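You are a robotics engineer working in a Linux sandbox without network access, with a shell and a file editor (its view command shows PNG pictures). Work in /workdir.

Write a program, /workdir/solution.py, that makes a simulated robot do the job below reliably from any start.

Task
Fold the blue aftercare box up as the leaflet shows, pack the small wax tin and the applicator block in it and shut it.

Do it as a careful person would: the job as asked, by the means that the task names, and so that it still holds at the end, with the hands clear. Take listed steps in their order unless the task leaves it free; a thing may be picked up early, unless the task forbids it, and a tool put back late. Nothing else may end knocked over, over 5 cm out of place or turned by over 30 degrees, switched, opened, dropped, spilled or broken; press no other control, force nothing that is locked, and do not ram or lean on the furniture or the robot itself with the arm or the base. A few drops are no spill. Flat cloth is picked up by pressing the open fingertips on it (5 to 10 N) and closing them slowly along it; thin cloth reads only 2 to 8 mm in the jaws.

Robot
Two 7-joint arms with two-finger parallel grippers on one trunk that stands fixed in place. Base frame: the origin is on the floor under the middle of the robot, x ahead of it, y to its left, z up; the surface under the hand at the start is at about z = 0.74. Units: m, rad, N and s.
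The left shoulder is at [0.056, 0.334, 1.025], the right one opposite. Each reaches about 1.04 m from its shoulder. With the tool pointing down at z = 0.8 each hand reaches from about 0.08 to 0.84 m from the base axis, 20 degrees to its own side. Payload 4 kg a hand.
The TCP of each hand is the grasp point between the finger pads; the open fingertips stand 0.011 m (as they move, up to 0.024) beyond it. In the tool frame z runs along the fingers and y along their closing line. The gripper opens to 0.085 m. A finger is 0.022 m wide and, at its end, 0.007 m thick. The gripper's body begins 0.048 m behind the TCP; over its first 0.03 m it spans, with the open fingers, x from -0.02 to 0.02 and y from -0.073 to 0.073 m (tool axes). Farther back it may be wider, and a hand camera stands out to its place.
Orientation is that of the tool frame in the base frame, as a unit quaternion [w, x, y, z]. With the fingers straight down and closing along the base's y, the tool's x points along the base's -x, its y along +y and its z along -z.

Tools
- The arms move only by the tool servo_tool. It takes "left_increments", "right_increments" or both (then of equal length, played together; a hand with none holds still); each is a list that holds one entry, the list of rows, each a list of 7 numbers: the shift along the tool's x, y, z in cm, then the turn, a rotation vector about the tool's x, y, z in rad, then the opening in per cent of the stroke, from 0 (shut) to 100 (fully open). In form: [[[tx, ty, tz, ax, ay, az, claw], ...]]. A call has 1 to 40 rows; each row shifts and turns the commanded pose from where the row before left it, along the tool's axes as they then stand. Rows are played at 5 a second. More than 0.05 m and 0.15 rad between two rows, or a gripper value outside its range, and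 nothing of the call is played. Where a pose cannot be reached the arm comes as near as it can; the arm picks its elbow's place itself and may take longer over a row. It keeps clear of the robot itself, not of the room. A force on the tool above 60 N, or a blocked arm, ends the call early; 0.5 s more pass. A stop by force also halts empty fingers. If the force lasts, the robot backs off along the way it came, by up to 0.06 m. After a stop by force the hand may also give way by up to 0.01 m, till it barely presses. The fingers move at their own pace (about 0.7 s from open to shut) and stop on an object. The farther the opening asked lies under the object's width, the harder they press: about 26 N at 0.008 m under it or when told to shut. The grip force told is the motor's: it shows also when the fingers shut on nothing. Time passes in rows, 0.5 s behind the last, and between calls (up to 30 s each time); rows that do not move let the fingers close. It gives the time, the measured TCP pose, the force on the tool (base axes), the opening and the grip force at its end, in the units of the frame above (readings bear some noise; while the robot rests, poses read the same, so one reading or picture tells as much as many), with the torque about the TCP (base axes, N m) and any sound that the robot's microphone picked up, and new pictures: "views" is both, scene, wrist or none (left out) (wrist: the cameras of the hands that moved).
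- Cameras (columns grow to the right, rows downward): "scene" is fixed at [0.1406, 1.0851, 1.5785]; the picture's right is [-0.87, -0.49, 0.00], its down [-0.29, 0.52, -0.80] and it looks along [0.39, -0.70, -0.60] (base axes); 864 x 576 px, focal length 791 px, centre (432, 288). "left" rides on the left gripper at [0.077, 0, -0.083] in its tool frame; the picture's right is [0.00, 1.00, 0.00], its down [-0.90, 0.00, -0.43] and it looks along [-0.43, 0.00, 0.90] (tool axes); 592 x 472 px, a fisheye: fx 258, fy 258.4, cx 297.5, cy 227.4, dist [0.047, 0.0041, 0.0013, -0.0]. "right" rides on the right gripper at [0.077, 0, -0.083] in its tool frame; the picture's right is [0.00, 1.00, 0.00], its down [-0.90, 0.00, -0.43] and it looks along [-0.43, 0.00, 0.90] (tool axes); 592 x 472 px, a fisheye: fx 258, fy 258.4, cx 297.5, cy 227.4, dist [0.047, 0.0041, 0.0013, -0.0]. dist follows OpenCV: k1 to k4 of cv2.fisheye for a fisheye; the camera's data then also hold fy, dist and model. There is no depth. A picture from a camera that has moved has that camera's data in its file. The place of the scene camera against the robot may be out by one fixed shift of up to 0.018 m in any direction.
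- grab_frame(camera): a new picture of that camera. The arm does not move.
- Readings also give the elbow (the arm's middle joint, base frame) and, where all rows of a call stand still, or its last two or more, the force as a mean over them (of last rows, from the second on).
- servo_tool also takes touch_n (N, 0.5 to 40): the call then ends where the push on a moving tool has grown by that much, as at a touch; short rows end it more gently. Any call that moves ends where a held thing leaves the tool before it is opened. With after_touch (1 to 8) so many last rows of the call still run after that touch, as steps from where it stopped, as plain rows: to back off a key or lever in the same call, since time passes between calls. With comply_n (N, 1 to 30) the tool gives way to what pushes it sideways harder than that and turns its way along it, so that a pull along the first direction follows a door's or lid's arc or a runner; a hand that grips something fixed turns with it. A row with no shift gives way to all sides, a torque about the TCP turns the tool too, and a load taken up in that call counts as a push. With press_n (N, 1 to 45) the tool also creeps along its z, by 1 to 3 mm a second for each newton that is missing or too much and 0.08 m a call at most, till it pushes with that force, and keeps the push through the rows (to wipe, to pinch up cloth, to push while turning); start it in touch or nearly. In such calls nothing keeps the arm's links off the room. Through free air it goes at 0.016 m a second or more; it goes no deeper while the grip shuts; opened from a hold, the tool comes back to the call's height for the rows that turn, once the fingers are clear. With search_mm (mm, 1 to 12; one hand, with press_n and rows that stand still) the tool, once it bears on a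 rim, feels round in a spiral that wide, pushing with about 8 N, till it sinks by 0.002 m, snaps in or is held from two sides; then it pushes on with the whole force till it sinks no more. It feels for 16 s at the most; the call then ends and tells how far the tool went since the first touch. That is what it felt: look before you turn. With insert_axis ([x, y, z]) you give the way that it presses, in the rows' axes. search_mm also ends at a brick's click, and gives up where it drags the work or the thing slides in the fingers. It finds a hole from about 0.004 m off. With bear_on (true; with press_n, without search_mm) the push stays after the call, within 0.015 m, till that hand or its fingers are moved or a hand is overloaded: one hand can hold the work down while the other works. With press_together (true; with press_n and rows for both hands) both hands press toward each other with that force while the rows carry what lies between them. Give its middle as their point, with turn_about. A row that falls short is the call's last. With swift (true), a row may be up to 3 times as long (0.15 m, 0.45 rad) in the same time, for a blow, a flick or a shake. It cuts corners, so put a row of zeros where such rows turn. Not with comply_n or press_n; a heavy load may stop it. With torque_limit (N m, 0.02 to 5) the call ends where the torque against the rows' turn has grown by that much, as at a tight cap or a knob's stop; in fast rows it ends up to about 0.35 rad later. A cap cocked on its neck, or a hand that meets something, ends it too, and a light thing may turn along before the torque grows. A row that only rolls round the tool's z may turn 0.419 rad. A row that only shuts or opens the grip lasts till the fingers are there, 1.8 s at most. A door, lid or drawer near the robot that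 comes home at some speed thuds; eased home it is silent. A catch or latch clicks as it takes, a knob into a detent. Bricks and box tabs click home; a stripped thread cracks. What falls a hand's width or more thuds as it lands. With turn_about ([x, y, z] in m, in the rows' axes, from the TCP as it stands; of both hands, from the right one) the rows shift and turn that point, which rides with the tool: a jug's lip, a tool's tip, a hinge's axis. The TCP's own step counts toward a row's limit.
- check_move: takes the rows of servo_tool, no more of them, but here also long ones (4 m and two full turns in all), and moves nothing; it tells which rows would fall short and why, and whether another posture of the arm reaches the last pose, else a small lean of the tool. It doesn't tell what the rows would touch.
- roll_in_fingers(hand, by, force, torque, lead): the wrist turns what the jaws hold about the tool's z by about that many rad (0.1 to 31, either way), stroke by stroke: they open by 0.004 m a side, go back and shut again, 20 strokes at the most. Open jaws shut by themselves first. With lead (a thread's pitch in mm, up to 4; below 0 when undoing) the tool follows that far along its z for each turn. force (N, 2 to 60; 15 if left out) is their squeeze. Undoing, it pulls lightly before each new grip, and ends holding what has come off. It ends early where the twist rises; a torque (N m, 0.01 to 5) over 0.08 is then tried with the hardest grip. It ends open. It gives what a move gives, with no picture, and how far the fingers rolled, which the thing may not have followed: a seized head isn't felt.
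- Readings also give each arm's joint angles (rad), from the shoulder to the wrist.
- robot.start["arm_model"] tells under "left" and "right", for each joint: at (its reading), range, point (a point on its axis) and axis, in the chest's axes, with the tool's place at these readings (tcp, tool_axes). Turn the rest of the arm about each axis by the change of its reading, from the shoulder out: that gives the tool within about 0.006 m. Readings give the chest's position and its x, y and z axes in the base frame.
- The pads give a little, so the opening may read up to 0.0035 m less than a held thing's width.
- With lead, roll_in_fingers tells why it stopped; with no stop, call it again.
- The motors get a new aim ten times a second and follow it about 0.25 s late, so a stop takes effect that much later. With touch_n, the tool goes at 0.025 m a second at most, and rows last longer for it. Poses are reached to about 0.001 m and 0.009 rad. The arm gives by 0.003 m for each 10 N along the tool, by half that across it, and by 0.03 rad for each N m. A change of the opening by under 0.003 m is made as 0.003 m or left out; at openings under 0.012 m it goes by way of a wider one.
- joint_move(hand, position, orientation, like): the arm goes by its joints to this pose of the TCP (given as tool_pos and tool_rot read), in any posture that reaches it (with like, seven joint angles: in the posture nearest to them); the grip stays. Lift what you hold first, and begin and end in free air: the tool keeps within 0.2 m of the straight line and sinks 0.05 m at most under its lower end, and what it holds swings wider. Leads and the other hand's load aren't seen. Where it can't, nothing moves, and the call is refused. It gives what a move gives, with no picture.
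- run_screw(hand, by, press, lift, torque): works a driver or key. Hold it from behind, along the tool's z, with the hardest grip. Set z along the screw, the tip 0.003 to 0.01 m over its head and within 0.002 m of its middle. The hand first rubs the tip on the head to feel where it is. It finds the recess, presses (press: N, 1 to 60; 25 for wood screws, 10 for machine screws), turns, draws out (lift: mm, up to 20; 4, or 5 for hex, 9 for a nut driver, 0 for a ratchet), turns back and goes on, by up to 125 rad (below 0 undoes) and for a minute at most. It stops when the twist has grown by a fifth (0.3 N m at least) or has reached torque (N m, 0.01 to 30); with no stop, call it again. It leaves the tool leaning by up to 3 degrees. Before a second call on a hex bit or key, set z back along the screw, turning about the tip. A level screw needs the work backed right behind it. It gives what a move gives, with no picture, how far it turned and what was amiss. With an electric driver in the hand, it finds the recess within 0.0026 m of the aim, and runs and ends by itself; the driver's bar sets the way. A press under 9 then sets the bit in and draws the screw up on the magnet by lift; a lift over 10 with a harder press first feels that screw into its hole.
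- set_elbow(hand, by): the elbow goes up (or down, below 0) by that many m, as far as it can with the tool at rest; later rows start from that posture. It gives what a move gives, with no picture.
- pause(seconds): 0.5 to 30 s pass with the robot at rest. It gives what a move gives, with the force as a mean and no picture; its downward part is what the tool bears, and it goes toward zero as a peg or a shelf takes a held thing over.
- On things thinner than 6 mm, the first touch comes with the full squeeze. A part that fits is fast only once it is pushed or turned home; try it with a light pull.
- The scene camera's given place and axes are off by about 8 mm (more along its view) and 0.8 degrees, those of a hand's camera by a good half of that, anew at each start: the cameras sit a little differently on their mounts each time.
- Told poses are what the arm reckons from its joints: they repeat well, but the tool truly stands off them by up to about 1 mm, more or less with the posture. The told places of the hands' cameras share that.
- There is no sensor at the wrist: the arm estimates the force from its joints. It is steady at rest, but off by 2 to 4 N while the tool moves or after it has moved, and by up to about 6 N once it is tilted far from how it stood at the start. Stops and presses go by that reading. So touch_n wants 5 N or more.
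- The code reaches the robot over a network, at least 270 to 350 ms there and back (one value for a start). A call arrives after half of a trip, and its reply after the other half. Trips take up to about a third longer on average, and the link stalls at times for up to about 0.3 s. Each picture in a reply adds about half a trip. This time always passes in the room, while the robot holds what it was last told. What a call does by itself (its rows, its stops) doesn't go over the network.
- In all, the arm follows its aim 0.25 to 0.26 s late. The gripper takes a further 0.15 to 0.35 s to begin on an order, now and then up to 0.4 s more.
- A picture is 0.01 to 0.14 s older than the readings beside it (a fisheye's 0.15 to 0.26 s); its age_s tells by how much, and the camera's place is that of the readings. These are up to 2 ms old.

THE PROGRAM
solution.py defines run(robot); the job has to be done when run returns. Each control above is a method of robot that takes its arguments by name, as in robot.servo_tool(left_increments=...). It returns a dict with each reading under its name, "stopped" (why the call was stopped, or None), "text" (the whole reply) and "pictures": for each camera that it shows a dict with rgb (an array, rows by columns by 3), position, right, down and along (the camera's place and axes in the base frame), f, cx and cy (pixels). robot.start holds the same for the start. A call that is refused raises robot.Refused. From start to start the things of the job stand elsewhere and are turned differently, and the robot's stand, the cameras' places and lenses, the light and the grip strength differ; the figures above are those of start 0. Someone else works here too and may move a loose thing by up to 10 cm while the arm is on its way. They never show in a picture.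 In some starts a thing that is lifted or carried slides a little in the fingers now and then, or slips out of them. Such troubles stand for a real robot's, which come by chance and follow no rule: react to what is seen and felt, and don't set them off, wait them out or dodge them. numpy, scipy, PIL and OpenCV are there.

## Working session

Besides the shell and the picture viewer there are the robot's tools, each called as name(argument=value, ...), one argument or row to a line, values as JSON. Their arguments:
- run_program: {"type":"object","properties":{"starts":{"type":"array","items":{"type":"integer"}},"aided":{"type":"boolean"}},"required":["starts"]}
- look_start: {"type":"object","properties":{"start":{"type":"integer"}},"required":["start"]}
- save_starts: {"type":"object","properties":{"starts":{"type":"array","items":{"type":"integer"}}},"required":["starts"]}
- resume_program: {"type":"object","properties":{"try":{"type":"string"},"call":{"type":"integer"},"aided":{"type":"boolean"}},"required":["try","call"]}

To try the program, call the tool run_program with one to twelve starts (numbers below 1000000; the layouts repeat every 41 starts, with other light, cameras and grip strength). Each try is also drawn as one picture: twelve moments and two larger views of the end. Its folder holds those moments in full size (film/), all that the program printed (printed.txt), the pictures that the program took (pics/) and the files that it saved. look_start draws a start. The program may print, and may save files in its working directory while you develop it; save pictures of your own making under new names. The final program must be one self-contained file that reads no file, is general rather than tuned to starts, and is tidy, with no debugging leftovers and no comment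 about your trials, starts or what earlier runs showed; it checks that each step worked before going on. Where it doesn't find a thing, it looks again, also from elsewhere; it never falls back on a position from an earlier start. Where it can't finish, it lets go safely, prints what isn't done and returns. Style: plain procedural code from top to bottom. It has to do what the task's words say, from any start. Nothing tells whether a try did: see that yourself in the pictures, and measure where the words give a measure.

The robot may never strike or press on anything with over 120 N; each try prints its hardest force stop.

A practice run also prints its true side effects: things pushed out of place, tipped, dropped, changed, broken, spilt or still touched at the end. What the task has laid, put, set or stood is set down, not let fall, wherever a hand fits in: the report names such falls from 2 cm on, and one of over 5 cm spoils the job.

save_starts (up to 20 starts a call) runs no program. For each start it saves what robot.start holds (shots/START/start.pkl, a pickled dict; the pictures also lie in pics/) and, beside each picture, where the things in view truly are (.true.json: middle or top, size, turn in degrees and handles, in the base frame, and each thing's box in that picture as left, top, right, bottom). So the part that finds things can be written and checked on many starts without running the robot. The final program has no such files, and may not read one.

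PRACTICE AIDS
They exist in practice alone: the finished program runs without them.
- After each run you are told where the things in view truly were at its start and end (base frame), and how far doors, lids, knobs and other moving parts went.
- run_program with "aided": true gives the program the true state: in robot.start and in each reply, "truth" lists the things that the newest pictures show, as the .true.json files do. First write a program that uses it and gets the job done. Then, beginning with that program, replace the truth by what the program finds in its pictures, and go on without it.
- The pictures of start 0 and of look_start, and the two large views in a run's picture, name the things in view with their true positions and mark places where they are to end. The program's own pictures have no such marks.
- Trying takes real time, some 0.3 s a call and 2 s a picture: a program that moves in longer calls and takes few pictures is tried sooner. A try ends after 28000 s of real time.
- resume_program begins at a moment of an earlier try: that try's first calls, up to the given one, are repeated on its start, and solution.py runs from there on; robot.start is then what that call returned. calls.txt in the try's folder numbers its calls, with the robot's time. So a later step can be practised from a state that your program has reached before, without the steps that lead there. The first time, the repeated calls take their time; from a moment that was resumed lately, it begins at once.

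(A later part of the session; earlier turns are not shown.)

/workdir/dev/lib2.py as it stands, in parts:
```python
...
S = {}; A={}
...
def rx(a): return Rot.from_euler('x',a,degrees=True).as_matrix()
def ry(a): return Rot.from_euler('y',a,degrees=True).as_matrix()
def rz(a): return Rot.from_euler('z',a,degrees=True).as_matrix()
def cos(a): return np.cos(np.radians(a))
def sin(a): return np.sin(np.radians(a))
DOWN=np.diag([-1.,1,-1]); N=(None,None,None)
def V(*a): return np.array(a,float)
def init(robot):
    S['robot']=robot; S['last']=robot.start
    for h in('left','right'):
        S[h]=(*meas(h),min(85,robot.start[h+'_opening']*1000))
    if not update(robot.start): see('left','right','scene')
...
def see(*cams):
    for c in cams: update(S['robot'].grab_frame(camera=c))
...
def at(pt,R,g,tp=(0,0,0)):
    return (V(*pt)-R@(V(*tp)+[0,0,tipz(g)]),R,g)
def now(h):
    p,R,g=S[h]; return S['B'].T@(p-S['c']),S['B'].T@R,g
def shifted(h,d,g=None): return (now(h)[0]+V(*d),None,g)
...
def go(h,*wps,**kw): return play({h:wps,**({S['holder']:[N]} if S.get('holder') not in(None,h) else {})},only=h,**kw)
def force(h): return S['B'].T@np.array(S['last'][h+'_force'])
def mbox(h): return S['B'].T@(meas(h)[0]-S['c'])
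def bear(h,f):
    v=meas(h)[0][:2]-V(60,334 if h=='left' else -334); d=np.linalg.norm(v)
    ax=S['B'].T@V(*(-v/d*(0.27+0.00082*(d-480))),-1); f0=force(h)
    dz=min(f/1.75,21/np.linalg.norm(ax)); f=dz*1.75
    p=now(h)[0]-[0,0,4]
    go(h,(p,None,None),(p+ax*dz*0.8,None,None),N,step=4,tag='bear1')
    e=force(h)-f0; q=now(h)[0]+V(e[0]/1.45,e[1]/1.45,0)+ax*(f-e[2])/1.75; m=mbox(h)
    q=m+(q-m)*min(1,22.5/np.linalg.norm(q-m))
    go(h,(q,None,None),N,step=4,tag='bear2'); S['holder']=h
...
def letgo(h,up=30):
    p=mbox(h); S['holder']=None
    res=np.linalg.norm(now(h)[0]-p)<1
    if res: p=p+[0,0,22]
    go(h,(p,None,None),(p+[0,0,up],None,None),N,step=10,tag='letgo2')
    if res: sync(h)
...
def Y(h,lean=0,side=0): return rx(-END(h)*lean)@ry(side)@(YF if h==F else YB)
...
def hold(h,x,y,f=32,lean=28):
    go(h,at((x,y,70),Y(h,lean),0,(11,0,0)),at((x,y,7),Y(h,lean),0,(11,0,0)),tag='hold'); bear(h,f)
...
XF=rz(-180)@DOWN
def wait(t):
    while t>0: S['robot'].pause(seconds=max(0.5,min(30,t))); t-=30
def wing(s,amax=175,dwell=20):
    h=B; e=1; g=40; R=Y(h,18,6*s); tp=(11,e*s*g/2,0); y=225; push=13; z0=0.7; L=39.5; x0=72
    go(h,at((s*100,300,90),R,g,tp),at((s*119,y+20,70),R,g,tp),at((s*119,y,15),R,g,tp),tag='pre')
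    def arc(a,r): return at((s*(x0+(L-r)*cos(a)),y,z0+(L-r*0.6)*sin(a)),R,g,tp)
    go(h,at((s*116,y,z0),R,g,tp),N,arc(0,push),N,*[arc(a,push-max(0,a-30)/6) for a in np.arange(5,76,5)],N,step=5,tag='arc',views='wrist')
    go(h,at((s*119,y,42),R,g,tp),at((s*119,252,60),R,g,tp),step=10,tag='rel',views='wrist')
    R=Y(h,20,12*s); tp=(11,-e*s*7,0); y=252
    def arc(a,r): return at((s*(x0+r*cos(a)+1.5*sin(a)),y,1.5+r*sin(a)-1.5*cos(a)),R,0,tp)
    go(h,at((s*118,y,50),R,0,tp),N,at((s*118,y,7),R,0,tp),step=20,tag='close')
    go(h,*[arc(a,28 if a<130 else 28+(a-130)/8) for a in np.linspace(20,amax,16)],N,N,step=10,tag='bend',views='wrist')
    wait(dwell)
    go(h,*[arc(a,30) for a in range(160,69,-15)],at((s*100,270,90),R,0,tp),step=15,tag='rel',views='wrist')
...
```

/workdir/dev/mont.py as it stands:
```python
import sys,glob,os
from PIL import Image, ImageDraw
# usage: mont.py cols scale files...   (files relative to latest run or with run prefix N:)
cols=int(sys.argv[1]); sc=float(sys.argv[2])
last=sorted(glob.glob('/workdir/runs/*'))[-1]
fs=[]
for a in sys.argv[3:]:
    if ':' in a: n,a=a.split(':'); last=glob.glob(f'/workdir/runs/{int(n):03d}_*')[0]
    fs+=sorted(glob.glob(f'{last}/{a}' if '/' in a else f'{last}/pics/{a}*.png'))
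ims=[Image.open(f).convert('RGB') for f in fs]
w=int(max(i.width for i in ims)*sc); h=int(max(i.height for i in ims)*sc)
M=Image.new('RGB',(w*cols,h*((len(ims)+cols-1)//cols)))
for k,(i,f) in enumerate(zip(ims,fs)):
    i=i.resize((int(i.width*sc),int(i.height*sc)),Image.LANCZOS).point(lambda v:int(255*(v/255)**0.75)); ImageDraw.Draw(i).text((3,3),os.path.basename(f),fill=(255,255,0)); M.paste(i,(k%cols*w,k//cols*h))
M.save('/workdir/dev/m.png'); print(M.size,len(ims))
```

resume_program(
  try="030_start26",
  call=75,
  aided=true,
)

```text
start 26: the program ran to its end; ended at 467 s after 25 calls; force stops 0; side effects: none; picture: runs/032_start26/film.png
truly, at the start (base frame, m): blue aftercare box middle [0.497, 0.126, 0.741], turned -11.0 degrees; small wax tin middle [0.715, 0.011, 0.749], turned -25.0 degrees; blue aftercare box inside top [0.497, 0.128, 0.743], turned -11.0 degrees; applicator block middle [0.743, -0.105, 0.749], turned 74.0 degrees; blue aftercare box left lid wing middle [0.447, 0.352, 0.741], turned to 0.0 degrees (shut 90.0, open 0.0); blue aftercare box left back ear middle [0.417, 0.25, 0.741], turned to 0.0 degrees (shut 90.0, open 0.0); blue aftercare box lid middle [0.537, 0.331, 0.741], turned to 0.0 degrees (shut 90.0, open 0.0); blue aftercare box back wall middle [0.517, 0.231, 0.741], turned to -0.0 degrees (shut 90.0, open 0.0); blue aftercare box inner wall middle [0.465, -0.036, 0.741], turned to 0.0 degrees (shut 90.0, open 0.0); blue aftercare box lid flap middle [0.555, 0.427, 0.741], turned to 0.0 degrees (shut 90.0, open 0.0); blue aftercare box wall top middle [0.471, -0.008, 0.741], turned to -0.0 degrees (shut 90.0, open 0.0); blue aftercare box left side middle [0.396, 0.146, 0.741], turned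 to -0.0 degrees (shut 90.0, open 0.0); blue aftercare box right lid wing middle [0.627, 0.317, 0.741], turned to 0.0 degrees (shut 90.0, open 0.0); blue aftercare box right back ear middle [0.617, 0.211, 0.741], turned to 0.0 degrees (shut 90.0, open 0.0); blue aftercare box front wall middle [0.476, 0.021, 0.741], turned to -0.0 degrees (shut 90.0, open 0.0); blue aftercare box left front ear middle [0.376, 0.04, 0.741], turned to -0.0 degrees (shut 90.0, open 0.0)
truly, at the end (base frame, m): blue aftercare box middle [0.486, 0.12, 0.742], turned -12.0 degrees; small wax tin middle [0.715, 0.011, 0.749], turned -25.0 degrees; blue aftercare box inside top [0.487, 0.121, 0.743], turned -12.0 degrees; applicator block middle [0.743, -0.105, 0.749], turned 74.0 degrees; blue aftercare box lid middle [0.53, 0.324, 0.741], turned to 0.0 degrees (shut 90.0, open 0.0); blue aftercare box left lid wing middle [0.462, 0.342, 0.761], turned to 96.2 degrees (shut 90.0, open 0.0); blue aftercare box lid flap middle [0.545, 0.394, 0.762], turned to 103.7 degrees (shut 90.0, open 0.0); blue aftercare box right lid wing middle [0.62, 0.309, 0.742], turned to 0.1 degrees (shut 90.0, open 0.0); blue aftercare box back wall middle [0.509, 0.225, 0.742], turned to -0.0 degrees (shut 90.0, open 0.0); blue aftercare box left back ear middle [0.456, 0.209, 0.767], turned to 84.3 degrees (shut 90.0, open 0.0); blue aftercare box right back ear middle [0.551, 0.189, 0.767], turned to 83.1 degrees (shut 90.0, open 0.0); blue aftercare box left side middle [0.411, 0.136, 0.767], turned to 89.6 degrees (shut 90.0, open 0.0); blue aftercare box right side middle [0.561, 0.104, 0.767], turned to 89.6 degrees (shut 90.0, open 0.0); leaflet middle [0.794, 0.41, 0.873], turned -70.0 degrees; blue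 aftercare box wall top middle [0.47, 0.043, 0.792], turned to 92.7 degrees (shut 90.0, open 0.0); blue aftercare box inner wall middle [0.471, 0.047, 0.767], turned to 86.5 degrees (shut 90.0, open 0.0)
truly, parts that move: blue aftercare box left lid wing turns from 90 (shut) to 0 (open) degrees: 0 at the start, 0 to 170.7 on the way, 96.2 at the end; blue aftercare box left back ear turns from 90 (shut) to 0 (open) degrees: 0 at the start, 0 to 84.4 on the way, 84.3 at the end; blue aftercare box lid turns from 90 (shut) to 0 (open) degrees: 0 at the start, 0 to 0.1 on the way, 0 at the end; blue aftercare box back wall turns from 90 (shut) to 0 (open) degrees: -0 at the start, -0.2 to -0 on the way, -0 at the end; blue aftercare box inner wall turns from 90 (shut) to 0 (open) degrees: 0 at the start, 0 to 86.5 on the way, 86.5 at the end; blue aftercare box lid flap turns from 90 (shut) to 0 (open) degrees: 0 at the start, 0 to 172 on the way, 103.7 at the end; blue aftercare box wall top turns from 90 (shut) to 0 (open) degrees: -0 at the start, -0 to 92.8 on the way, 92.7 at the end; blue aftercare box left side turns from 90 (shut) to 0 (open) degrees: -0 at the start, -0 to 89.7 on the way, 89.6 at the end
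      bw=-0.2 iw=86.4 lbe=84.4 ls=89.7 rbe=83.2 rs=89.7 wt=92.8 box=[0.493, 0.123, 0.742] -10.0 t0
[bear1] 331s r [  1.9 204.8  28.9] e[ 3.   6.3 15.8] 1.5d F[ 2.  5. 12.] o0.0 oF[-1.  0. -1.] 
[bear2] 332s r [  1.8 204.7  28.8] e[ 3.2  6.5 21.2] 1.5d F[ 0.  2. 17.] o0.0 oF[-1. -0. -2.] 
[arc] 341s l [-68.6 219.7  61.2] e[-5.5 -1.7  0.8] 1.5d F[-12.  -1.   7.] o42.0 oF[ 5.  1. 17.] 
      bw=-0.0 llw=55.5 box=[0.497, 0.12, 0.742] -11.0 t0
      llw=25.8 box=[0.497, 0.12, 0.742] -11.0 t0
[bend] 350s l [-51.5 247.3  31.7] e[-1.1 -1.9  1.3] 0.1d F[-5.  0.  5.] o0.0 oF[ 7. -0. 18.] 
      llw=170.4 box=[0.495, 0.119, 0.742] -13.0 t0
      fw=89.5 llw=96.3 box=[0.494, 0.119, 0.742] -13.0 t0
[arc] 365s l [ 62.8 220.3  60.2] e[-0.3 -1.2 -0.2] 0.1d F[-0. -0. -0.] o40.0 oF[-1. -3. 20.] 
       box=[0.486, 0.122, 0.742] -12.0 t0
[bend] 374s l [ 50.2 247.2  28.5] e[ 1.2 -2.   4.1] 0.4d F[-0. -0.  7.] o0.0 oF[-1. -2. 19.] 
       box=[0.486, 0.122, 0.742] -12.0 t0
       box=[0.486, 0.122, 0.742] -12.0 t0
[arc] 419s l [ -0.4 280.1  64.3] e[-0.4  2.9  3.8] 0.9d F[-4.  7.  7.] o41.2 oF[-2. -5. 20.] 
      lf=68.5 box=[0.487, 0.12, 0.742] -12.0 t0
      lf=33.4 box=[0.487, 0.12, 0.742] -12.0 t0
[bend] 429s l [ -0.  264.6  29. ] e[-0.   0.4  9.6] 0.2d F[-6.  6. 19.] o0.0 oF[-2. -5. 20.] 
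      lf=172.0 box=[0.487, 0.12, 0.742] -12.0 t0
      lf=103.7 box=[0.487, 0.12, 0.742] -12.0 t0
[letgo2] 467s r [ -1.5 205.4  88.1] e[-0.1 -0.3 -0.4] 0.0d F[-0.  1. -1.] o0.0 oF[-0.  1. -1.]
```

```bash
cd /workdir && cat > dev/e8b.py <<'E'
def run(robot):
    init(robot); q0=np.array(robot.start['right_joint angles']); print(q0*57.3)
    for i in range(10):
        r=go(F,shifted(F,(-1.5,-2.3,-6)),N,N,step=4,tag='dn'); print((np.array(r['right_joint angles'])-q0)*1000)
E
cat dev/lib2.py dev/e8b.py > solution.py
```

```text
(no output)
```

resume_program(
  try="030_start26",
  call=75,
  aided=true,
)

```text
start 26: the program ran to its end; ended at 339 s after 6 calls; force stops 0; side effects: care box lid is still touched; picture: runs/033_start26/film.png
truly, at the start (base frame, m): blue aftercare box middle [0.497, 0.126, 0.741], turned -11.0 degrees; small wax tin middle [0.715, 0.011, 0.749], turned -25.0 degrees; blue aftercare box inside top [0.497, 0.128, 0.743], turned -11.0 degrees; applicator block middle [0.743, -0.105, 0.749], turned 74.0 degrees; blue aftercare box left lid wing middle [0.447, 0.352, 0.741], turned to 0.0 degrees (shut 90.0, open 0.0); blue aftercare box left back ear middle [0.417, 0.25, 0.741], turned to 0.0 degrees (shut 90.0, open 0.0); blue aftercare box lid middle [0.537, 0.331, 0.741], turned to 0.0 degrees (shut 90.0, open 0.0); blue aftercare box back wall middle [0.517, 0.231, 0.741], turned to -0.0 degrees (shut 90.0, open 0.0); blue aftercare box inner wall middle [0.465, -0.036, 0.741], turned to 0.0 degrees (shut 90.0, open 0.0); blue aftercare box lid flap middle [0.555, 0.427, 0.741], turned to 0.0 degrees (shut 90.0, open 0.0); blue aftercare box wall top middle [0.471, -0.008, 0.741], turned to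 -0.0 degrees (shut 90.0, open 0.0); blue aftercare box left side middle [0.396, 0.146, 0.741], turned to -0.0 degrees (shut 90.0, open 0.0); blue aftercare box right lid wing middle [0.627, 0.317, 0.741], turned to 0.0 degrees (shut 90.0, open 0.0); blue aftercare box right back ear middle [0.617, 0.211, 0.741], turned to 0.0 degrees (shut 90.0, open 0.0); blue aftercare box front wall middle [0.476, 0.021, 0.741], turned to -0.0 degrees (shut 90.0, open 0.0); blue aftercare box left front ear middle [0.376, 0.04, 0.741], turned to -0.0 degrees (shut 90.0, open 0.0)
truly, at the end (base frame, m): blue aftercare box middle [0.493, 0.123, 0.742], turned -10.0 degrees; small wax tin middle [0.715, 0.011, 0.749], turned -25.0 degrees; blue aftercare box inside top [0.493, 0.124, 0.743], turned -10.0 degrees; applicator block middle [0.743, -0.105, 0.749], turned 74.0 degrees; blue aftercare box lid middle [0.53, 0.329, 0.741], turned to 0.1 degrees (shut 90.0, open 0.0); blue aftercare box right lid wing middle [0.621, 0.315, 0.742], turned to 0.0 degrees (shut 90.0, open 0.0); blue aftercare box left lid wing middle [0.44, 0.348, 0.742], turned to 0.0 degrees (shut 90.0, open 0.0); blue aftercare box back wall middle [0.512, 0.228, 0.742], turned to -0.1 degrees (shut 90.0, open 0.0); blue aftercare box lid flap middle [0.547, 0.424, 0.742], turned to 0.0 degrees (shut 90.0, open 0.0); blue aftercare box right back ear middle [0.555, 0.194, 0.767], turned to 83.2 degrees (shut 90.0, open 0.0); blue aftercare box left back ear middle [0.46, 0.211, 0.767], turned to 84.4 degrees (shut 90.0, open 0.0); blue aftercare box right side middle [0.568, 0.109, 0.767], turned to 89.7 degrees (shut 90.0, open 0.0); blue aftercare box left side middle [0.417, 0.136, 0.767], turned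 to 89.7 degrees (shut 90.0, open 0.0); leaflet middle [0.794, 0.41, 0.873], turned -70.0 degrees; blue aftercare box inner wall middle [0.479, 0.049, 0.767], turned to 86.4 degrees (shut 90.0, open 0.0); blue aftercare box wall top middle [0.479, 0.045, 0.792], turned to 92.8 degrees (shut 90.0, open 0.0)
truly, parts that move: blue aftercare box left lid wing turns from 90 (shut) to 0 (open) degrees: 0 at the start, 0 to 0 on the way, 0 at the end; blue aftercare box left back ear turns from 90 (shut) to 0 (open) degrees: 0 at the start, 0 to 84.4 on the way, 84.4 at the end; blue aftercare box lid turns from 90 (shut) to 0 (open) degrees: 0 at the start, 0 to 0.1 on the way, 0.1 at the end; blue aftercare box back wall turns from 90 (shut) to 0 (open) degrees: -0 at the start, -0.2 to -0 on the way, -0.1 at the end; blue aftercare box inner wall turns from 90 (shut) to 0 (open) degrees: 0 at the start, 0 to 86.4 on the way, 86.4 at the end; blue aftercare box lid flap turns from 90 (shut) to 0 (open) degrees: 0 at the start, 0 to 0 on the way, 0 at the end; blue aftercare box wall top turns from 90 (shut) to 0 (open) degrees: -0 at the start, -0 to 92.8 on the way, 92.8 at the end; blue aftercare box left side turns from 90 (shut) to 0 (open) degrees: -0 at the start, -0 to 89.7 on the way, 89.7 at the end
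      bw=-0.2 iw=86.4 lbe=84.4 ls=89.7 rbe=83.2 rs=89.7 wt=92.8 box=[0.493, 0.123, 0.742] -10.0 t0
[  54.9   73.2   19.1   34.   -34.    57.3 -138. ]
[dn] 330s r [  1.7 204.3  29.1] e[0.9 0.9 3.2] 0.3d F[0. 1. 3.] o0.0 oF[-1.  0. -1.] 
[  2.  -6.  -3.  23.   0. -19.   7.]
[dn] 332s r [  1.7 204.1  28.9] e[2.4 3.  9. ] 0.7d F[1. 1. 8.] o0.0 oF[-1. -0. -2.] 
[  4. -14.  -8.  48.  -4. -40.  20.]
[dn] 334s r [  1.5 203.9  28.8] e[ 3.7  5.  14.9] 1.3d F[ 2.  3. 12.] o0.0 oF[-1. -0. -1.] 
[  5. -25. -14.  75.  -7. -68.  34.]
[dn] 335s r [  1.6 203.7  28.5] e[ 5.2  7.1 20.6] 1.8d F[ 2.  4. 17.] o0.0 oF[-1. -0. -1.] 
[  7. -32. -17.  96. -11. -87.  44.]
[dn] 337s r [  1.4 203.4  28.5] e[ 6.6  9.2 26.6] 2.4d F[ 3.  4. 22.] o0.0 oF[-1.  0. -1.] 
[   9.  -41.  -22.  119.  -14. -110.   56.]
[dn] 339s r [  0.8 202.4  29.1] e[ 7.5 10.5 33.2] 2.8d F[-2. -1.  1.] o0.0 oF[-1.  0. -1.] stopped in row 4 (right hand): the arm was blocked; the commanded pose is now the measured one
```

```bash
cd /workdir && tail -3 runs/032_start26/calls.txt; python3 - <<'E'
s=open('/workdir/dev/lib2.py').read()
s=s.replace("dz=min(f/1.75,21/np.linalg.norm(ax)); f=dz*1.75","k=1/(0.25+1.3e-6*d*d); dz=min(f/k,26/np.linalg.norm(ax)); f=dz*k").replace("(f-e[2])/1.75","(f-e[2])/k").replace("22.5/","27/").replace("(0.27+0.00082*(d-480))","0.33")
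a=s.index("    def arc(a,r): return at((s*(x0+(L-r)"); b=s.index("    go(h,at((s*119,y,42)")
s=s[:a]+"    lift(h,R,g,tp,V(s*111.5,y),V(-s,0),L,75)\n"+s[b:]
s+='''
def lift(h,R,g,tp,E,n,L,amax,P=12):
    z0=-0.8; f0=force(h); d=9
    go(h,at((*(E-5*n),z0),R,g,tp),N,at((*(E+d*n),z0),R,g,tp),N,step=5,tag='in')
    for i in range(3):
        f=-(force(h)-f0)[:2]@n
        if f>P-1: break
        d+=min(7,(P-f)/0.8); go(h,at((*(E+d*n),z0),R,g,tp),N,step=4,tag='in')
    give=(now(h)[0]-mbox(h))[:2]@n+1.5; H=E+(d-give+L)*n
    def arc(a):
        r=give*(1-max(0,a-30)/80)
        return at((*(H-n*(L-r)*cos(a)+n*3*min(1,a/30)),z0+min(a/3,4)+(L-r)*sin(a)),R,g,tp)
    go(h,*[arc(a) for a in np.arange(5,amax+1,5)],N,step=5,tag='arc',views='wrist')
'''
open('/workdir/dev/lib2.py','w').write(s)
E
cat > dev/e9.py <<'E'
def run(robot):
    init(robot)
    hold(F,0,215,35,22)
    wing(1,175,1); letgo(F,70)
    go(F,at((0,-50,80),Y(F,15),0),tag='pre',views='wrist'); hold(F,0,-45,20,15)
    def pose(a,g,up=0):
        return at(V(0,81.7,1.5)+rx(a)@V(0,204-(18+up)*sin(14),(18+up)*cos(14)),rx(a*0.4+10)@XF,g)
    go(B,at((0,290,120),rz(225)@DOWN,30),pose(0,30,50),pose(0,30),pose(0,0),N,N,N,tag='grip',views='wrist')
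    go(B,*[pose(a,0) for a in range(4,61,4)],N,tag='raise',views='both')
    go(B,*[pose(a,0) for a in range(55,29,-5)],pose(30,30),N,N,pose(30,30,50),tag='rel',views='both')
E
cat dev/lib2.py dev/e9.py > solution.py
```

```text
98 463.1 s servo_tool
99 463.8 s grab_frame
100 466.9 s servo_tool
```

resume_program(
  try="032_start26",
  call=100,
  aided=true,
)

```text
start 26: the program ran to its end; ended at 523 s after 19 calls; force stops 0; side effects: care box is still touched; picture: runs/034_start26/film.png
truly, at the start (base frame, m): blue aftercare box middle [0.497, 0.126, 0.741], turned -11.0 degrees; small wax tin middle [0.715, 0.011, 0.749], turned -25.0 degrees; blue aftercare box inside top [0.497, 0.128, 0.743], turned -11.0 degrees; applicator block middle [0.743, -0.105, 0.749], turned 74.0 degrees; blue aftercare box left lid wing middle [0.447, 0.352, 0.741], turned to 0.0 degrees (shut 90.0, open 0.0); blue aftercare box left back ear middle [0.417, 0.25, 0.741], turned to 0.0 degrees (shut 90.0, open 0.0); blue aftercare box lid middle [0.537, 0.331, 0.741], turned to 0.0 degrees (shut 90.0, open 0.0); blue aftercare box back wall middle [0.517, 0.231, 0.741], turned to -0.0 degrees (shut 90.0, open 0.0); blue aftercare box inner wall middle [0.465, -0.036, 0.741], turned to 0.0 degrees (shut 90.0, open 0.0); blue aftercare box lid flap middle [0.555, 0.427, 0.741], turned to 0.0 degrees (shut 90.0, open 0.0); blue aftercare box wall top middle [0.471, -0.008, 0.741], turned to -0.0 degrees (shut 90.0, open 0.0); blue aftercare box left side middle [0.396, 0.146, 0.741], turned to -0.0 degrees (shut 90.0, open 0.0); blue aftercare box right lid wing middle [0.627, 0.317, 0.741], turned to 0.0 degrees (shut 90.0, open 0.0); blue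 aftercare box right back ear middle [0.617, 0.211, 0.741], turned to 0.0 degrees (shut 90.0, open 0.0); blue aftercare box front wall middle [0.476, 0.021, 0.741], turned to -0.0 degrees (shut 90.0, open 0.0); blue aftercare box left front ear middle [0.376, 0.04, 0.741], turned to -0.0 degrees (shut 90.0, open 0.0)
truly, at the end (base frame, m): blue aftercare box middle [0.484, 0.12, 0.741], turned -12.0 degrees; small wax tin middle [0.715, 0.011, 0.749], turned -25.0 degrees; blue aftercare box inside top [0.484, 0.122, 0.743], turned -12.0 degrees; applicator block middle [0.743, -0.105, 0.749], turned 74.0 degrees; blue aftercare box inner wall middle [0.469, 0.047, 0.767], turned to 86.5 degrees (shut 90.0, open 0.0); blue aftercare box front wall middle [0.467, 0.04, 0.767], turned to 89.5 degrees (shut 90.0, open 0.0); blue aftercare box wall top middle [0.468, 0.043, 0.792], turned to 92.7 degrees (shut 90.0, open 0.0); blue aftercare box left front ear middle [0.421, 0.053, 0.767], turned to 89.6 degrees (shut 90.0, open 0.0); blue aftercare box right side middle [0.559, 0.105, 0.767], turned to 89.6 degrees (shut 90.0, open 0.0); blue aftercare box left side middle [0.409, 0.136, 0.767], turned to 89.6 degrees (shut 90.0, open 0.0); blue aftercare box lid flap middle [0.538, 0.381, 0.828], turned to 82.0 degrees (shut 90.0, open 0.0); blue aftercare box left back ear middle [0.453, 0.209, 0.767], turned to 84.3 degrees (shut 90.0, open 0.0); blue aftercare box right back ear middle [0.548, 0.19, 0.767], turned to 83.1 degrees (shut 90.0, open 0.0); blue aftercare box right lid wing middle [0.593, 0.299, 0.796], turned to 94.6 degrees (shut 90.0, open 0.0); blue aftercare box lid middle [0.525, 0.318, 0.777], turned to 18.8 degrees (shut 90.0, open 0.0);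 blue aftercare box left lid wing middle [0.455, 0.328, 0.796], turned to 96.2 degrees (shut 90.0, open 0.0)
truly, parts that move: blue aftercare box left lid wing turns from 90 (shut) to 0 (open) degrees: 0 at the start, 0 to 170.7 on the way, 96.2 at the end; blue aftercare box left back ear turns from 90 (shut) to 0 (open) degrees: 0 at the start, 0 to 84.4 on the way, 84.3 at the end; blue aftercare box lid turns from 90 (shut) to 0 (open) degrees: 0 at the start, 0 to 49 on the way, 18.8 at the end; blue aftercare box back wall turns from 90 (shut) to 0 (open) degrees: -0 at the start, -0.2 to 23.3 on the way, 23.3 at the end; blue aftercare box inner wall turns from 90 (shut) to 0 (open) degrees: 0 at the start, 0 to 86.5 on the way, 86.5 at the end; blue aftercare box lid flap turns from 90 (shut) to 0 (open) degrees: 0 at the start, 0 to 172 on the way, 82 at the end; blue aftercare box wall top turns from 90 (shut) to 0 (open) degrees: -0 at the start, -0 to 92.8 on the way, 92.7 at the end; blue aftercare box left side turns from 90 (shut) to 0 (open) degrees: -0 at the start, -0 to 89.7 on the way, 89.6 at the end
      iw=86.5 lbe=84.3 lf=103.7 llw=96.2 ls=89.6 rbe=83.1 rs=89.6 wt=92.7 box=[0.486, 0.12, 0.742] -12.0 t0
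[bear1] 471s r [ -0.4 215.5  28.5] e[ 2.2  5.3 18.9] 1.2d F[ 1.  1. 16.] o0.0 oF[-0.  1. -1.] 
[bear2] 472s r [ -0.4 215.4  28.4] e[ 2.2  6.7 25. ] 1.3d F[-0. -1. 22.] o0.0 oF[-0.  1. -1.] 
[in] 479s l [ 92.4 221.9  26.6] e[7.6 0.4 2.7] 1.4d F[12.  1. -0.] o42.0 oF[-3. -2. 22.] 
[arc] 483s l [ 64.6 221.6  61.7] e[ 4.1  0.1 -0.5] 0.5d F[ 6.  1. -3.] o38.8 oF[-5. -4. 23.] 
      rlw=22.1 box=[0.484, 0.121, 0.742] -12.0 t0
[bend] 493s l [ 54.  247.9  33.2] e[ 3.6 -1.3  2.8] 0.6d F[ 2. -0.  4.] o0.0 oF[-3. -2. 22.] 
      rlw=167.3 box=[0.484, 0.121, 0.742] -12.0 t0
      rlw=94.6 box=[0.484, 0.121, 0.742] -12.0 t0
[letgo2] 501s r [ -1.2 214.7  99.6] e[ 0.3 -0.6  1. ] 0.4d F[ 0.  1. -1.] o0.0 oF[-0.  0. -1.] 
      fw=89.5 box=[0.484, 0.12, 0.742] -12.0 t0
[bear1] 508s r [  0.3 -41.2  28.3] e[ 2.3  2.4 10.4] 0.6d F[-1.  0. 15.] o0.0 oF[-1.  0. -0.] 
[bear2] 510s r [  0.2 -41.3  28.2] e[ 4.   4.  14.1] 0.8d F[-1.  0. 19.] o0.0 oF[-1.  0. -0.] 
[grip] 514s l [  0.8 278.   42.4] e[ 0.8  0.9 -0.2] 0.7d F[-0.  3. -1.] o2.8 oF[ 0.  0. 18.] 
      lf=100.8 box=[0.484, 0.12, 0.741] -12.0 t0
[raise] 519s l [  1.2 151.3 201.9] e[ 1.2 -1.6 -1.1] 0.5d F[ 2.  3. -1.] o3.2 oF[-0.  0. 18.] 
      bw=23.3 lf=52.2 lid=49.0 box=[0.484, 0.12, 0.741] -12.0 t0
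      lf=82.0 lfe=89.6 lid=18.8 box=[0.484, 0.12, 0.741] -12.0 t0
```

```bash
cd /workdir && tail -2 runs/034_start26/calls.txt; cat > dev/e10.py <<'E'
def lidpt(bw,lid,u,n,x=0): return V(x,81.7,1.5)+rx(bw)@(V(0,51,0)+rx(lid)@V(0,u,n))
def run(robot):
    init(robot); S['holder']=F; S[F]=(*S[F][:2],0); see('right','scene')
    b0,l0=A.get('bw',3),A['lid']
    def pose(b,l,g,up=0): return at(lidpt(b,l,85+up*sin(40),18+up*cos(40),-69),Y(B,40-b-l),g)
    go(B,at((-40,300,200),rx(-10)@rz(225)@DOWN,30),pose(b0,l0,30,50),pose(b0,l0,30),pose(b0,l0,0),N,N,N,tag='grip',views='wrist')
    go(B,*[pose(b0+(80-b0)*t,l0*(1-t)**2-8*t,0) for t in np.linspace(0,1,18)],N,tag='raise',views='both')
    go(B,*[pose(a,0,0) for a in range(70,29,-5)],pose(30,5,0),pose(30,5,30),N,N,pose(30,5,30,60),tag='rel',views='both')
    R=Y(B,35); tp=(-11,0,0)
    go(B,at((0,300,230),R,0,tp),at((0,280,95),R,0,tp),tag='pre',views='wrist')
    go(B,*[at(lidpt(a,8,153,-1.5)+[0,-9,-13],R,0,tp) for a in range(30,91,5)],N,tag='push',views='both')
    go(B,*[at(lidpt(90,a,110,-1.5),Y(B,35-a/2),0,tp) for a in range(10,51,5)],N,tag='push',views='both')
    see('right')
E
cat dev/lib2.py dev/e10.py > solution.py
```

```text
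118 518.6 s servo_tool
119 522.1 s servo_tool
```

resume_program(
  try="034_start26",
  call=119,
  aided=true,
)

```text
start 26: the program ran to its end; ended at 550 s after 9 calls; force stops 0; side effects: care box is still touched; care box lid is still touched; care box flap is still touched; picture: runs/035_start26/film.png
truly, at the start (base frame, m): blue aftercare box middle [0.497, 0.126, 0.741], turned -11.0 degrees; small wax tin middle [0.715, 0.011, 0.749], turned -25.0 degrees; blue aftercare box inside top [0.497, 0.128, 0.743], turned -11.0 degrees; applicator block middle [0.743, -0.105, 0.749], turned 74.0 degrees; blue aftercare box left lid wing middle [0.447, 0.352, 0.741], turned to 0.0 degrees (shut 90.0, open 0.0); blue aftercare box left back ear middle [0.417, 0.25, 0.741], turned to 0.0 degrees (shut 90.0, open 0.0); blue aftercare box lid middle [0.537, 0.331, 0.741], turned to 0.0 degrees (shut 90.0, open 0.0); blue aftercare box back wall middle [0.517, 0.231, 0.741], turned to -0.0 degrees (shut 90.0, open 0.0); blue aftercare box inner wall middle [0.465, -0.036, 0.741], turned to 0.0 degrees (shut 90.0, open 0.0); blue aftercare box lid flap middle [0.555, 0.427, 0.741], turned to 0.0 degrees (shut 90.0, open 0.0); blue aftercare box wall top middle [0.471, -0.008, 0.741], turned to -0.0 degrees (shut 90.0, open 0.0); blue aftercare box left side middle [0.396, 0.146, 0.741], turned to -0.0 degrees (shut 90.0, open 0.0); blue aftercare box right lid wing middle [0.627, 0.317, 0.741], turned to 0.0 degrees (shut 90.0, open 0.0); blue aftercare box right back ear middle [0.617, 0.211, 0.741], turned to 0.0 degrees (shut 90.0, open 0.0); blue aftercare box front wall middle [0.476, 0.021, 0.741], turned to -0.0 degrees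 (shut 90.0, open 0.0); blue aftercare box left front ear middle [0.376, 0.04, 0.741], turned to -0.0 degrees (shut 90.0, open 0.0)
truly, at the end (base frame, m): blue aftercare box middle [0.488, 0.119, 0.741], turned -13.0 degrees; small wax tin middle [0.715, 0.011, 0.749], turned -25.0 degrees; applicator block middle [0.743, -0.105, 0.749], turned 74.0 degrees; blue aftercare box front wall middle [0.469, 0.039, 0.767], turned to 89.5 degrees (shut 90.0, open 0.0); blue aftercare box wall top middle [0.469, 0.042, 0.792], turned to 92.6 degrees (shut 90.0, open 0.0); blue aftercare box lid middle [0.497, 0.158, 0.847], turned to 56.2 degrees (shut 90.0, open 0.0); blue aftercare box lid flap middle [0.48, 0.087, 0.9], turned to 53.1 degrees (shut 90.0, open 0.0); blue aftercare box right side middle [0.562, 0.101, 0.767], turned to 89.4 degrees (shut 90.0, open 0.0); blue aftercare box left side middle [0.413, 0.136, 0.767], turned to 89.6 degrees (shut 90.0, open 0.0); blue aftercare box right lid wing middle [0.562, 0.126, 0.836], turned to 94.6 degrees (shut 90.0, open 0.0); blue aftercare box left lid wing middle [0.423, 0.159, 0.836], turned to 90.3 degrees (shut 90.0, open 0.0); blue aftercare box back wall middle [0.508, 0.204, 0.767], turned to 77.0 degrees (shut 90.0, open 0.0); blue aftercare box right back ear middle [0.553, 0.184, 0.767], turned to 88.7 degrees (shut 90.0, open 0.0); blue aftercare box left back ear middle [0.459, 0.207, 0.767], turned to 88.7 degrees (shut 90.0, open 0.0); leaflet middle [0.794, 0.41, 0.873], turned -70.0 degrees
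truly, parts that move: blue aftercare box left lid wing turns from 90 (shut) to 0 (open) degrees: 0 at the start, 0 to 96.2 on the way, 90.3 at the end; blue aftercare box left back ear turns from 90 (shut) to 0 (open) degrees: 0 at the start, 0 to 88.8 on the way, 88.7 at the end; blue aftercare box lid turns from 90 (shut) to 0 (open) degrees: 0 at the start, 0 to 56.2 on the way, 56.2 at the end; blue aftercare box back wall turns from 90 (shut) to 0 (open) degrees: -0 at the start, -0 to 77.3 on the way, 77 at the end; blue aftercare box inner wall turns from 90 (shut) to 0 (open) degrees: 0 at the start, 0 to 86.6 on the way, 86.6 at the end; blue aftercare box lid flap turns from 90 (shut) to 0 (open) degrees: 0 at the start, 0 to 103.7 on the way, 53.1 at the end; blue aftercare box wall top turns from 90 (shut) to 0 (open) degrees: -0 at the start, -0 to 92.7 on the way, 92.6 at the end; blue aftercare box left side turns from 90 (shut) to 0 (open) degrees: -0 at the start, -0 to 89.6 on the way, 89.6 at the end
      fw=89.5 iw=86.5 lbe=84.3 lf=82.0 lfe=89.6 lid=18.8 llw=96.2 ls=89.6 rbe=83.1 rlw=94.6 rs=89.6 wt=92.7 box=[0.484, 0.12, 0.741] -12.0 t0
[grip] 528s l [-69.9 211.3  74.6] e[-0.9 -1.1 -0.6] 0.3d F[-3. -1. -0.] o2.8 oF[ 0.  0. 18.] 
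      bw=5.7 lid=18.4 llw=90.3 box=[0.485, 0.12, 0.741] -12.0 t0
[raise] 533s l [-69.7  88.4 158.1] e[-0.7  1.5 -0.4] 0.3d F[-2.  3. -5.] o2.8 oF[-0. -0. 20.] 
      bw=73.3 lbe=88.5 lid=3.8 llw=91.3 rbe=88.5 rs=89.4 box=[0.485, 0.12, 0.743] -13.0 t1
      bw=26.8 lbe=84.5 lid=13.9 llw=90.3 rbe=83.4 box=[0.487, 0.121, 0.741] -14.0 t0
      bw=26.5 lf=81.6 lid=13.7 box=[0.486, 0.121, 0.741] -14.0 t0
[push] 546s l [  0.8  75.7 206.1] e[0.8 0.1 1.5] 0.4d F[-2. -0. -0.] o0.0 oF[ 1.  2. 18.] 
      bw=71.9 lbe=88.4 lf=81.8 lid=35.8 rbe=88.4 box=[0.486, 0.121, 0.741] -14.0 t0
[push] 549s l [  2.   28.3 156.9] e[ 2.  14.9 10.8] 1.2d F[-7. 23. 16.] o0.0 oF[  0. -13.  16.] 
      bw=77.3 lbe=88.8 lf=53.4 lid=55.8 rbe=88.7 box=[0.487, 0.119, 0.741] -13.0 t0
      bw=77.1 lf=53.1 lid=56.2 box=[0.488, 0.119, 0.741] -13.0 t0
```

```bash
cd /workdir && tail -3 runs/035_start26/calls.txt; ls runs/035_start26/pics/*.png | xargs -n1 basename | tr '\n' ' '; python3 dev/mont.py 2 0.9 'film/11*' $(ls runs/035_start26/pics/*scene.png | tail -1 | xargs basename | sed 's/.png//')
```

```text
126 545.8 s servo_tool
127 549.1 s servo_tool
128 549.9 s grab_frame
163_left.png 163_right.png 163_scene.png 164_right.png 165_scene.png 166_left.png 166_right.png 167_left.png 167_right.png 167_scene.png 168_left.png 168_right.png 168_scene.png 169_left.png 169_right.png 170_left.png 170_right.png 170_scene.png 171_left.png 171_right.png 171_scene.png 172_right.png (1554, 518) 2
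```

View /workdir/dev/m.png

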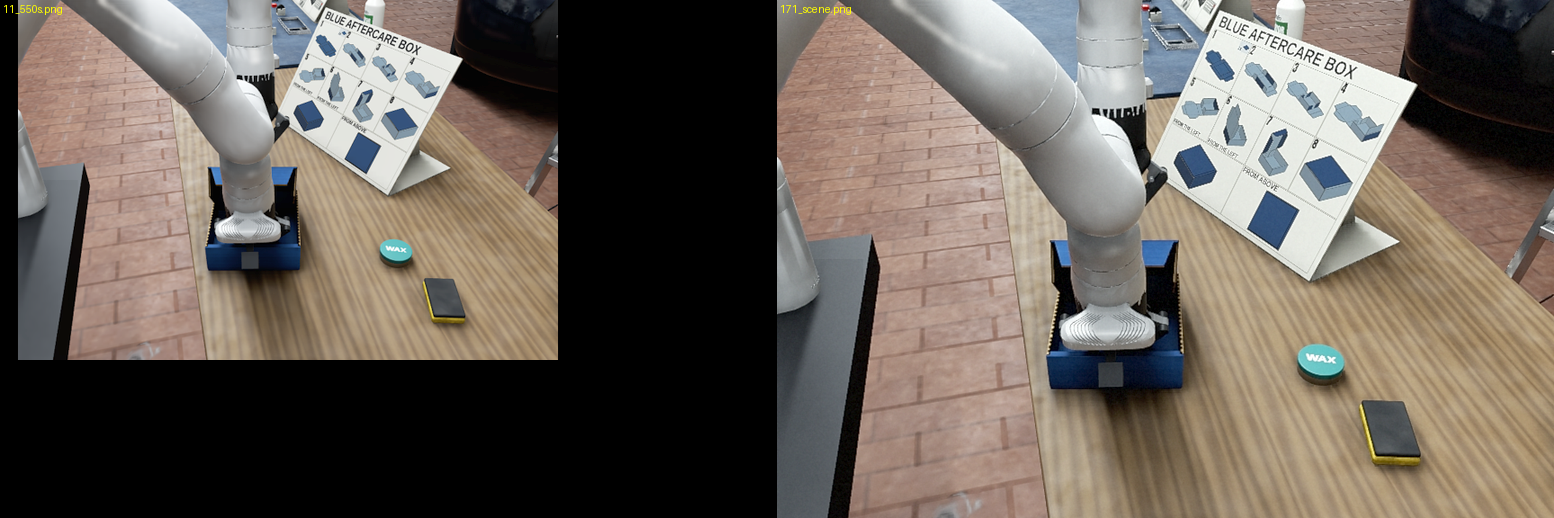

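```bash
cd /workdir && sed -n 108,117p runs/034_start26/calls.txt; cat > dev/e10.py <<'E'
def lidpt(bw,lid,u,n,x=0): return V(x,81.7,1.5)+rx(bw)@(V(0,51,0)+rx(lid)@V(0,u,n))
def run(robot):
    init(robot); S['holder']=F; S[F]=(*S[F][:2],0)
    def pose(b,l,g,up=0): return at(lidpt(b,l,85+up*sin(40),18+up*cos(40),-70),rx(b+l)@ry(6)@Y(B,40),g)
    go(B,at((-40,290,100),Y(B,30),30),pose(0,0,30,50),pose(0,0,30),pose(0,0,0),N,N,N,tag='grip',views='wrist')
    go(B,*[pose(90*t,-10*t,0) for t in np.linspace(0,1,18)],N,tag='raise',views='wrist'); wait(20)
    go(B,*[pose(a,0,0) for a in range(75,44,-5)],pose(45,0,30),N,N,pose(45,0,30,60),tag='rel',views='both')
    letgo(F,70)
    R=rx(30)@XF
    go(F,at((0,-90,100),rx(20)@rz(-225)@DOWN,0),at((0,-86,62),R,0),tag='pre',views='wrist')
    go(F,at((0,-83.5,56),R,0),N,at((-2,-82,47),R,0),N,step=4,tag='corner',views='wrist'); S['holder']=F
    R=Y(B,35); tp=(-11,0,0)
    go(B,at((0,280,250),R,0,tp),at((0,255,110),R,0,tp),tag='pre',views='wrist')
    go(B,*[at(lidpt(a,0,153,-1.5)+[0,-9,-13],R,0,tp) for a in range(40,91,5)],N,tag='push',views='wrist')
    for a0 in(10,35,60,75):
        go(B,*[at(lidpt(90,a,110,-1.5),Y(B,35-a/4),0,tp) for a in range(a0,min(91,a0+(21 if a0!=60 else 11)),5)],N,step=10,tag='push',views='both')
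    go(B,shifted(B,(0,-25,0)),shifted(B,(-3,-25,-14)),N,N,step=5,tag='press',views='both')
    letgo(B,40); see('left','right','scene'); letgo(F,40); wait(10); see('left','right','scene')
E
cat dev/lib2.py dev/e10.py > solution.py
```

```text
108 487.9 s servo_tool
109 492.6 s servo_tool
110 494.8 s pause
111 498.0 s servo_tool
112 501.4 s servo_tool
113 504.6 s servo_tool
114 506.3 s servo_tool
115 508.2 s servo_tool
116 509.6 s servo_tool
117 514.2 s servo_tool
```

resume_program(
  try="034_start26",
  call=116,
  aided=true,
)

```text
start 26: the program ran to its end; ended at 518 s after 2 calls; force stops 0; side effects: care box is still touched; care box left dust is still touched; picture: runs/036_start26/film.png
truly, at the start (base frame, m): blue aftercare box middle [0.497, 0.126, 0.741], turned -11.0 degrees; small wax tin middle [0.715, 0.011, 0.749], turned -25.0 degrees; blue aftercare box inside top [0.497, 0.128, 0.743], turned -11.0 degrees; applicator block middle [0.743, -0.105, 0.749], turned 74.0 degrees; blue aftercare box left lid wing middle [0.447, 0.352, 0.741], turned to 0.0 degrees (shut 90.0, open 0.0); blue aftercare box left back ear middle [0.417, 0.25, 0.741], turned to 0.0 degrees (shut 90.0, open 0.0); blue aftercare box lid middle [0.537, 0.331, 0.741], turned to 0.0 degrees (shut 90.0, open 0.0); blue aftercare box back wall middle [0.517, 0.231, 0.741], turned to -0.0 degrees (shut 90.0, open 0.0); blue aftercare box inner wall middle [0.465, -0.036, 0.741], turned to 0.0 degrees (shut 90.0, open 0.0); blue aftercare box lid flap middle [0.555, 0.427, 0.741], turned to 0.0 degrees (shut 90.0, open 0.0); blue aftercare box wall top middle [0.471, -0.008, 0.741], turned to -0.0 degrees (shut 90.0, open 0.0); blue aftercare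 box left side middle [0.396, 0.146, 0.741], turned to -0.0 degrees (shut 90.0, open 0.0); blue aftercare box right lid wing middle [0.627, 0.317, 0.741], turned to 0.0 degrees (shut 90.0, open 0.0); blue aftercare box right back ear middle [0.617, 0.211, 0.741], turned to 0.0 degrees (shut 90.0, open 0.0); blue aftercare box front wall middle [0.476, 0.021, 0.741], turned to -0.0 degrees (shut 90.0, open 0.0); blue aftercare box left front ear middle [0.376, 0.04, 0.741], turned to -0.0 degrees (shut 90.0, open 0.0)
truly, at the end (base frame, m): blue aftercare box middle [0.484, 0.12, 0.741], turned -12.0 degrees; small wax tin middle [0.715, 0.011, 0.749], turned -25.0 degrees; applicator block middle [0.743, -0.105, 0.749], turned 74.0 degrees; blue aftercare box left lid wing middle [0.436, 0.229, 0.874], turned to 96.2 degrees (shut 90.0, open 0.0); blue aftercare box inner wall middle [0.469, 0.047, 0.767], turned to 86.5 degrees (shut 90.0, open 0.0); blue aftercare box front wall middle [0.467, 0.04, 0.767], turned to 89.5 degrees (shut 90.0, open 0.0); blue aftercare box wall top middle [0.468, 0.043, 0.792], turned to 92.7 degrees (shut 90.0, open 0.0); blue aftercare box lid middle [0.508, 0.231, 0.865], turned to -3.6 degrees (shut 90.0, open 0.0); blue aftercare box lid flap middle [0.508, 0.232, 0.939], turned to 103.6 degrees (shut 90.0, open 0.0); blue aftercare box right side middle [0.559, 0.104, 0.767], turned to 89.4 degrees (shut 90.0, open 0.0); blue aftercare box left side middle [0.409, 0.136, 0.767], turned to 89.6 degrees (shut 90.0, open 0.0); blue aftercare box back wall middle [0.502, 0.205, 0.767], turned to 77.6 degrees (shut 90.0, open 0.0); blue aftercare box right back ear middle [0.548, 0.187, 0.767], turned to 88.7 degrees (shut 90.0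, open 0.0); blue aftercare box left back ear middle [0.454, 0.207, 0.767], turned to 88.8 degrees (shut 90.0, open 0.0); blue aftercare box right lid wing middle [0.573, 0.199, 0.874], turned to 94.6 degrees (shut 90.0, open 0.0); leaflet middle [0.794, 0.41, 0.873], turned -70.0 degrees
truly, parts that move: blue aftercare box left lid wing turns from 90 (shut) to 0 (open) degrees: 0 at the start, 0 to 96.2 on the way, 96.2 at the end; blue aftercare box left back ear turns from 90 (shut) to 0 (open) degrees: 0 at the start, 0 to 88.8 on the way, 88.8 at the end; blue aftercare box lid turns from 90 (shut) to 0 (open) degrees: 0 at the start, -3.6 to 0 on the way, -3.6 at the end; blue aftercare box back wall turns from 90 (shut) to 0 (open) degrees: -0 at the start, -0 to 77.6 on the way, 77.6 at the end; blue aftercare box inner wall turns from 90 (shut) to 0 (open) degrees: 0 at the start, 0 to 86.5 on the way, 86.5 at the end; blue aftercare box lid flap turns from 90 (shut) to 0 (open) degrees: 0 at the start, 0 to 103.7 on the way, 103.6 at the end; blue aftercare box wall top turns from 90 (shut) to 0 (open) degrees: -0 at the start, -0 to 92.7 on the way, 92.7 at the end; blue aftercare box left side turns from 90 (shut) to 0 (open) degrees: -0 at the start, -0 to 89.6 on the way, 89.6 at the end
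      fw=89.5 iw=86.5 lbe=84.3 lf=103.6 ls=89.6 rbe=83.1 rfe=89.6 rlw=94.6 rs=89.6 wt=92.7 box=[0.484, 0.12, 0.741] -12.0 t0
[grip] 513s l [-68.2 232.8  36.9] e[-0.1 -0.3 -0.9] 0.1d F[-3.  1. -0.] o2.8 oF[ 0.  0. 18.] 
      llw=96.1 box=[0.484, 0.12, 0.741] -12.0 t0
   !! left hand out of reach, approached as far as the arm can: row 17 (row 17: the arm would meet the other arm; short by 0.009 m and 0.052 rad)
[raise] 518s l [-68.3  87.  157.8] e[-0.2 23.6  0.1] 7.4d F[-1.  4. -2.] o2.8 oF[ 0.  1. 18.]
```

```bash
cd /workdir && python3 - <<'E'
s=open('dev/e10.py').read().split('\n')
s=[l for l in s if "tag='grip'" not in l and "tag='raise'" not in l]
s='\n'.join(s).replace("range(75,44,-5)],pose(45,0,30),N,N,pose(45,0,30,60)","range(70,29,-5)],pose(30,0,30),N,N,pose(30,0,30,60)").replace("init(robot);","init(robot); S[B]=(*S[B][:2],0);").replace("at((0,280,250),R,0,tp),at((0,255,110),R,0,tp)","at((0,290,220),R,0,tp),at((0,280,90),R,0,tp)").replace("range(40,91,5)","range(30,91,5)")
open('dev/e10b.py','w').write(s)
E
cat dev/lib2.py dev/e10b.py > solution.py
```

```text
(no output)
```

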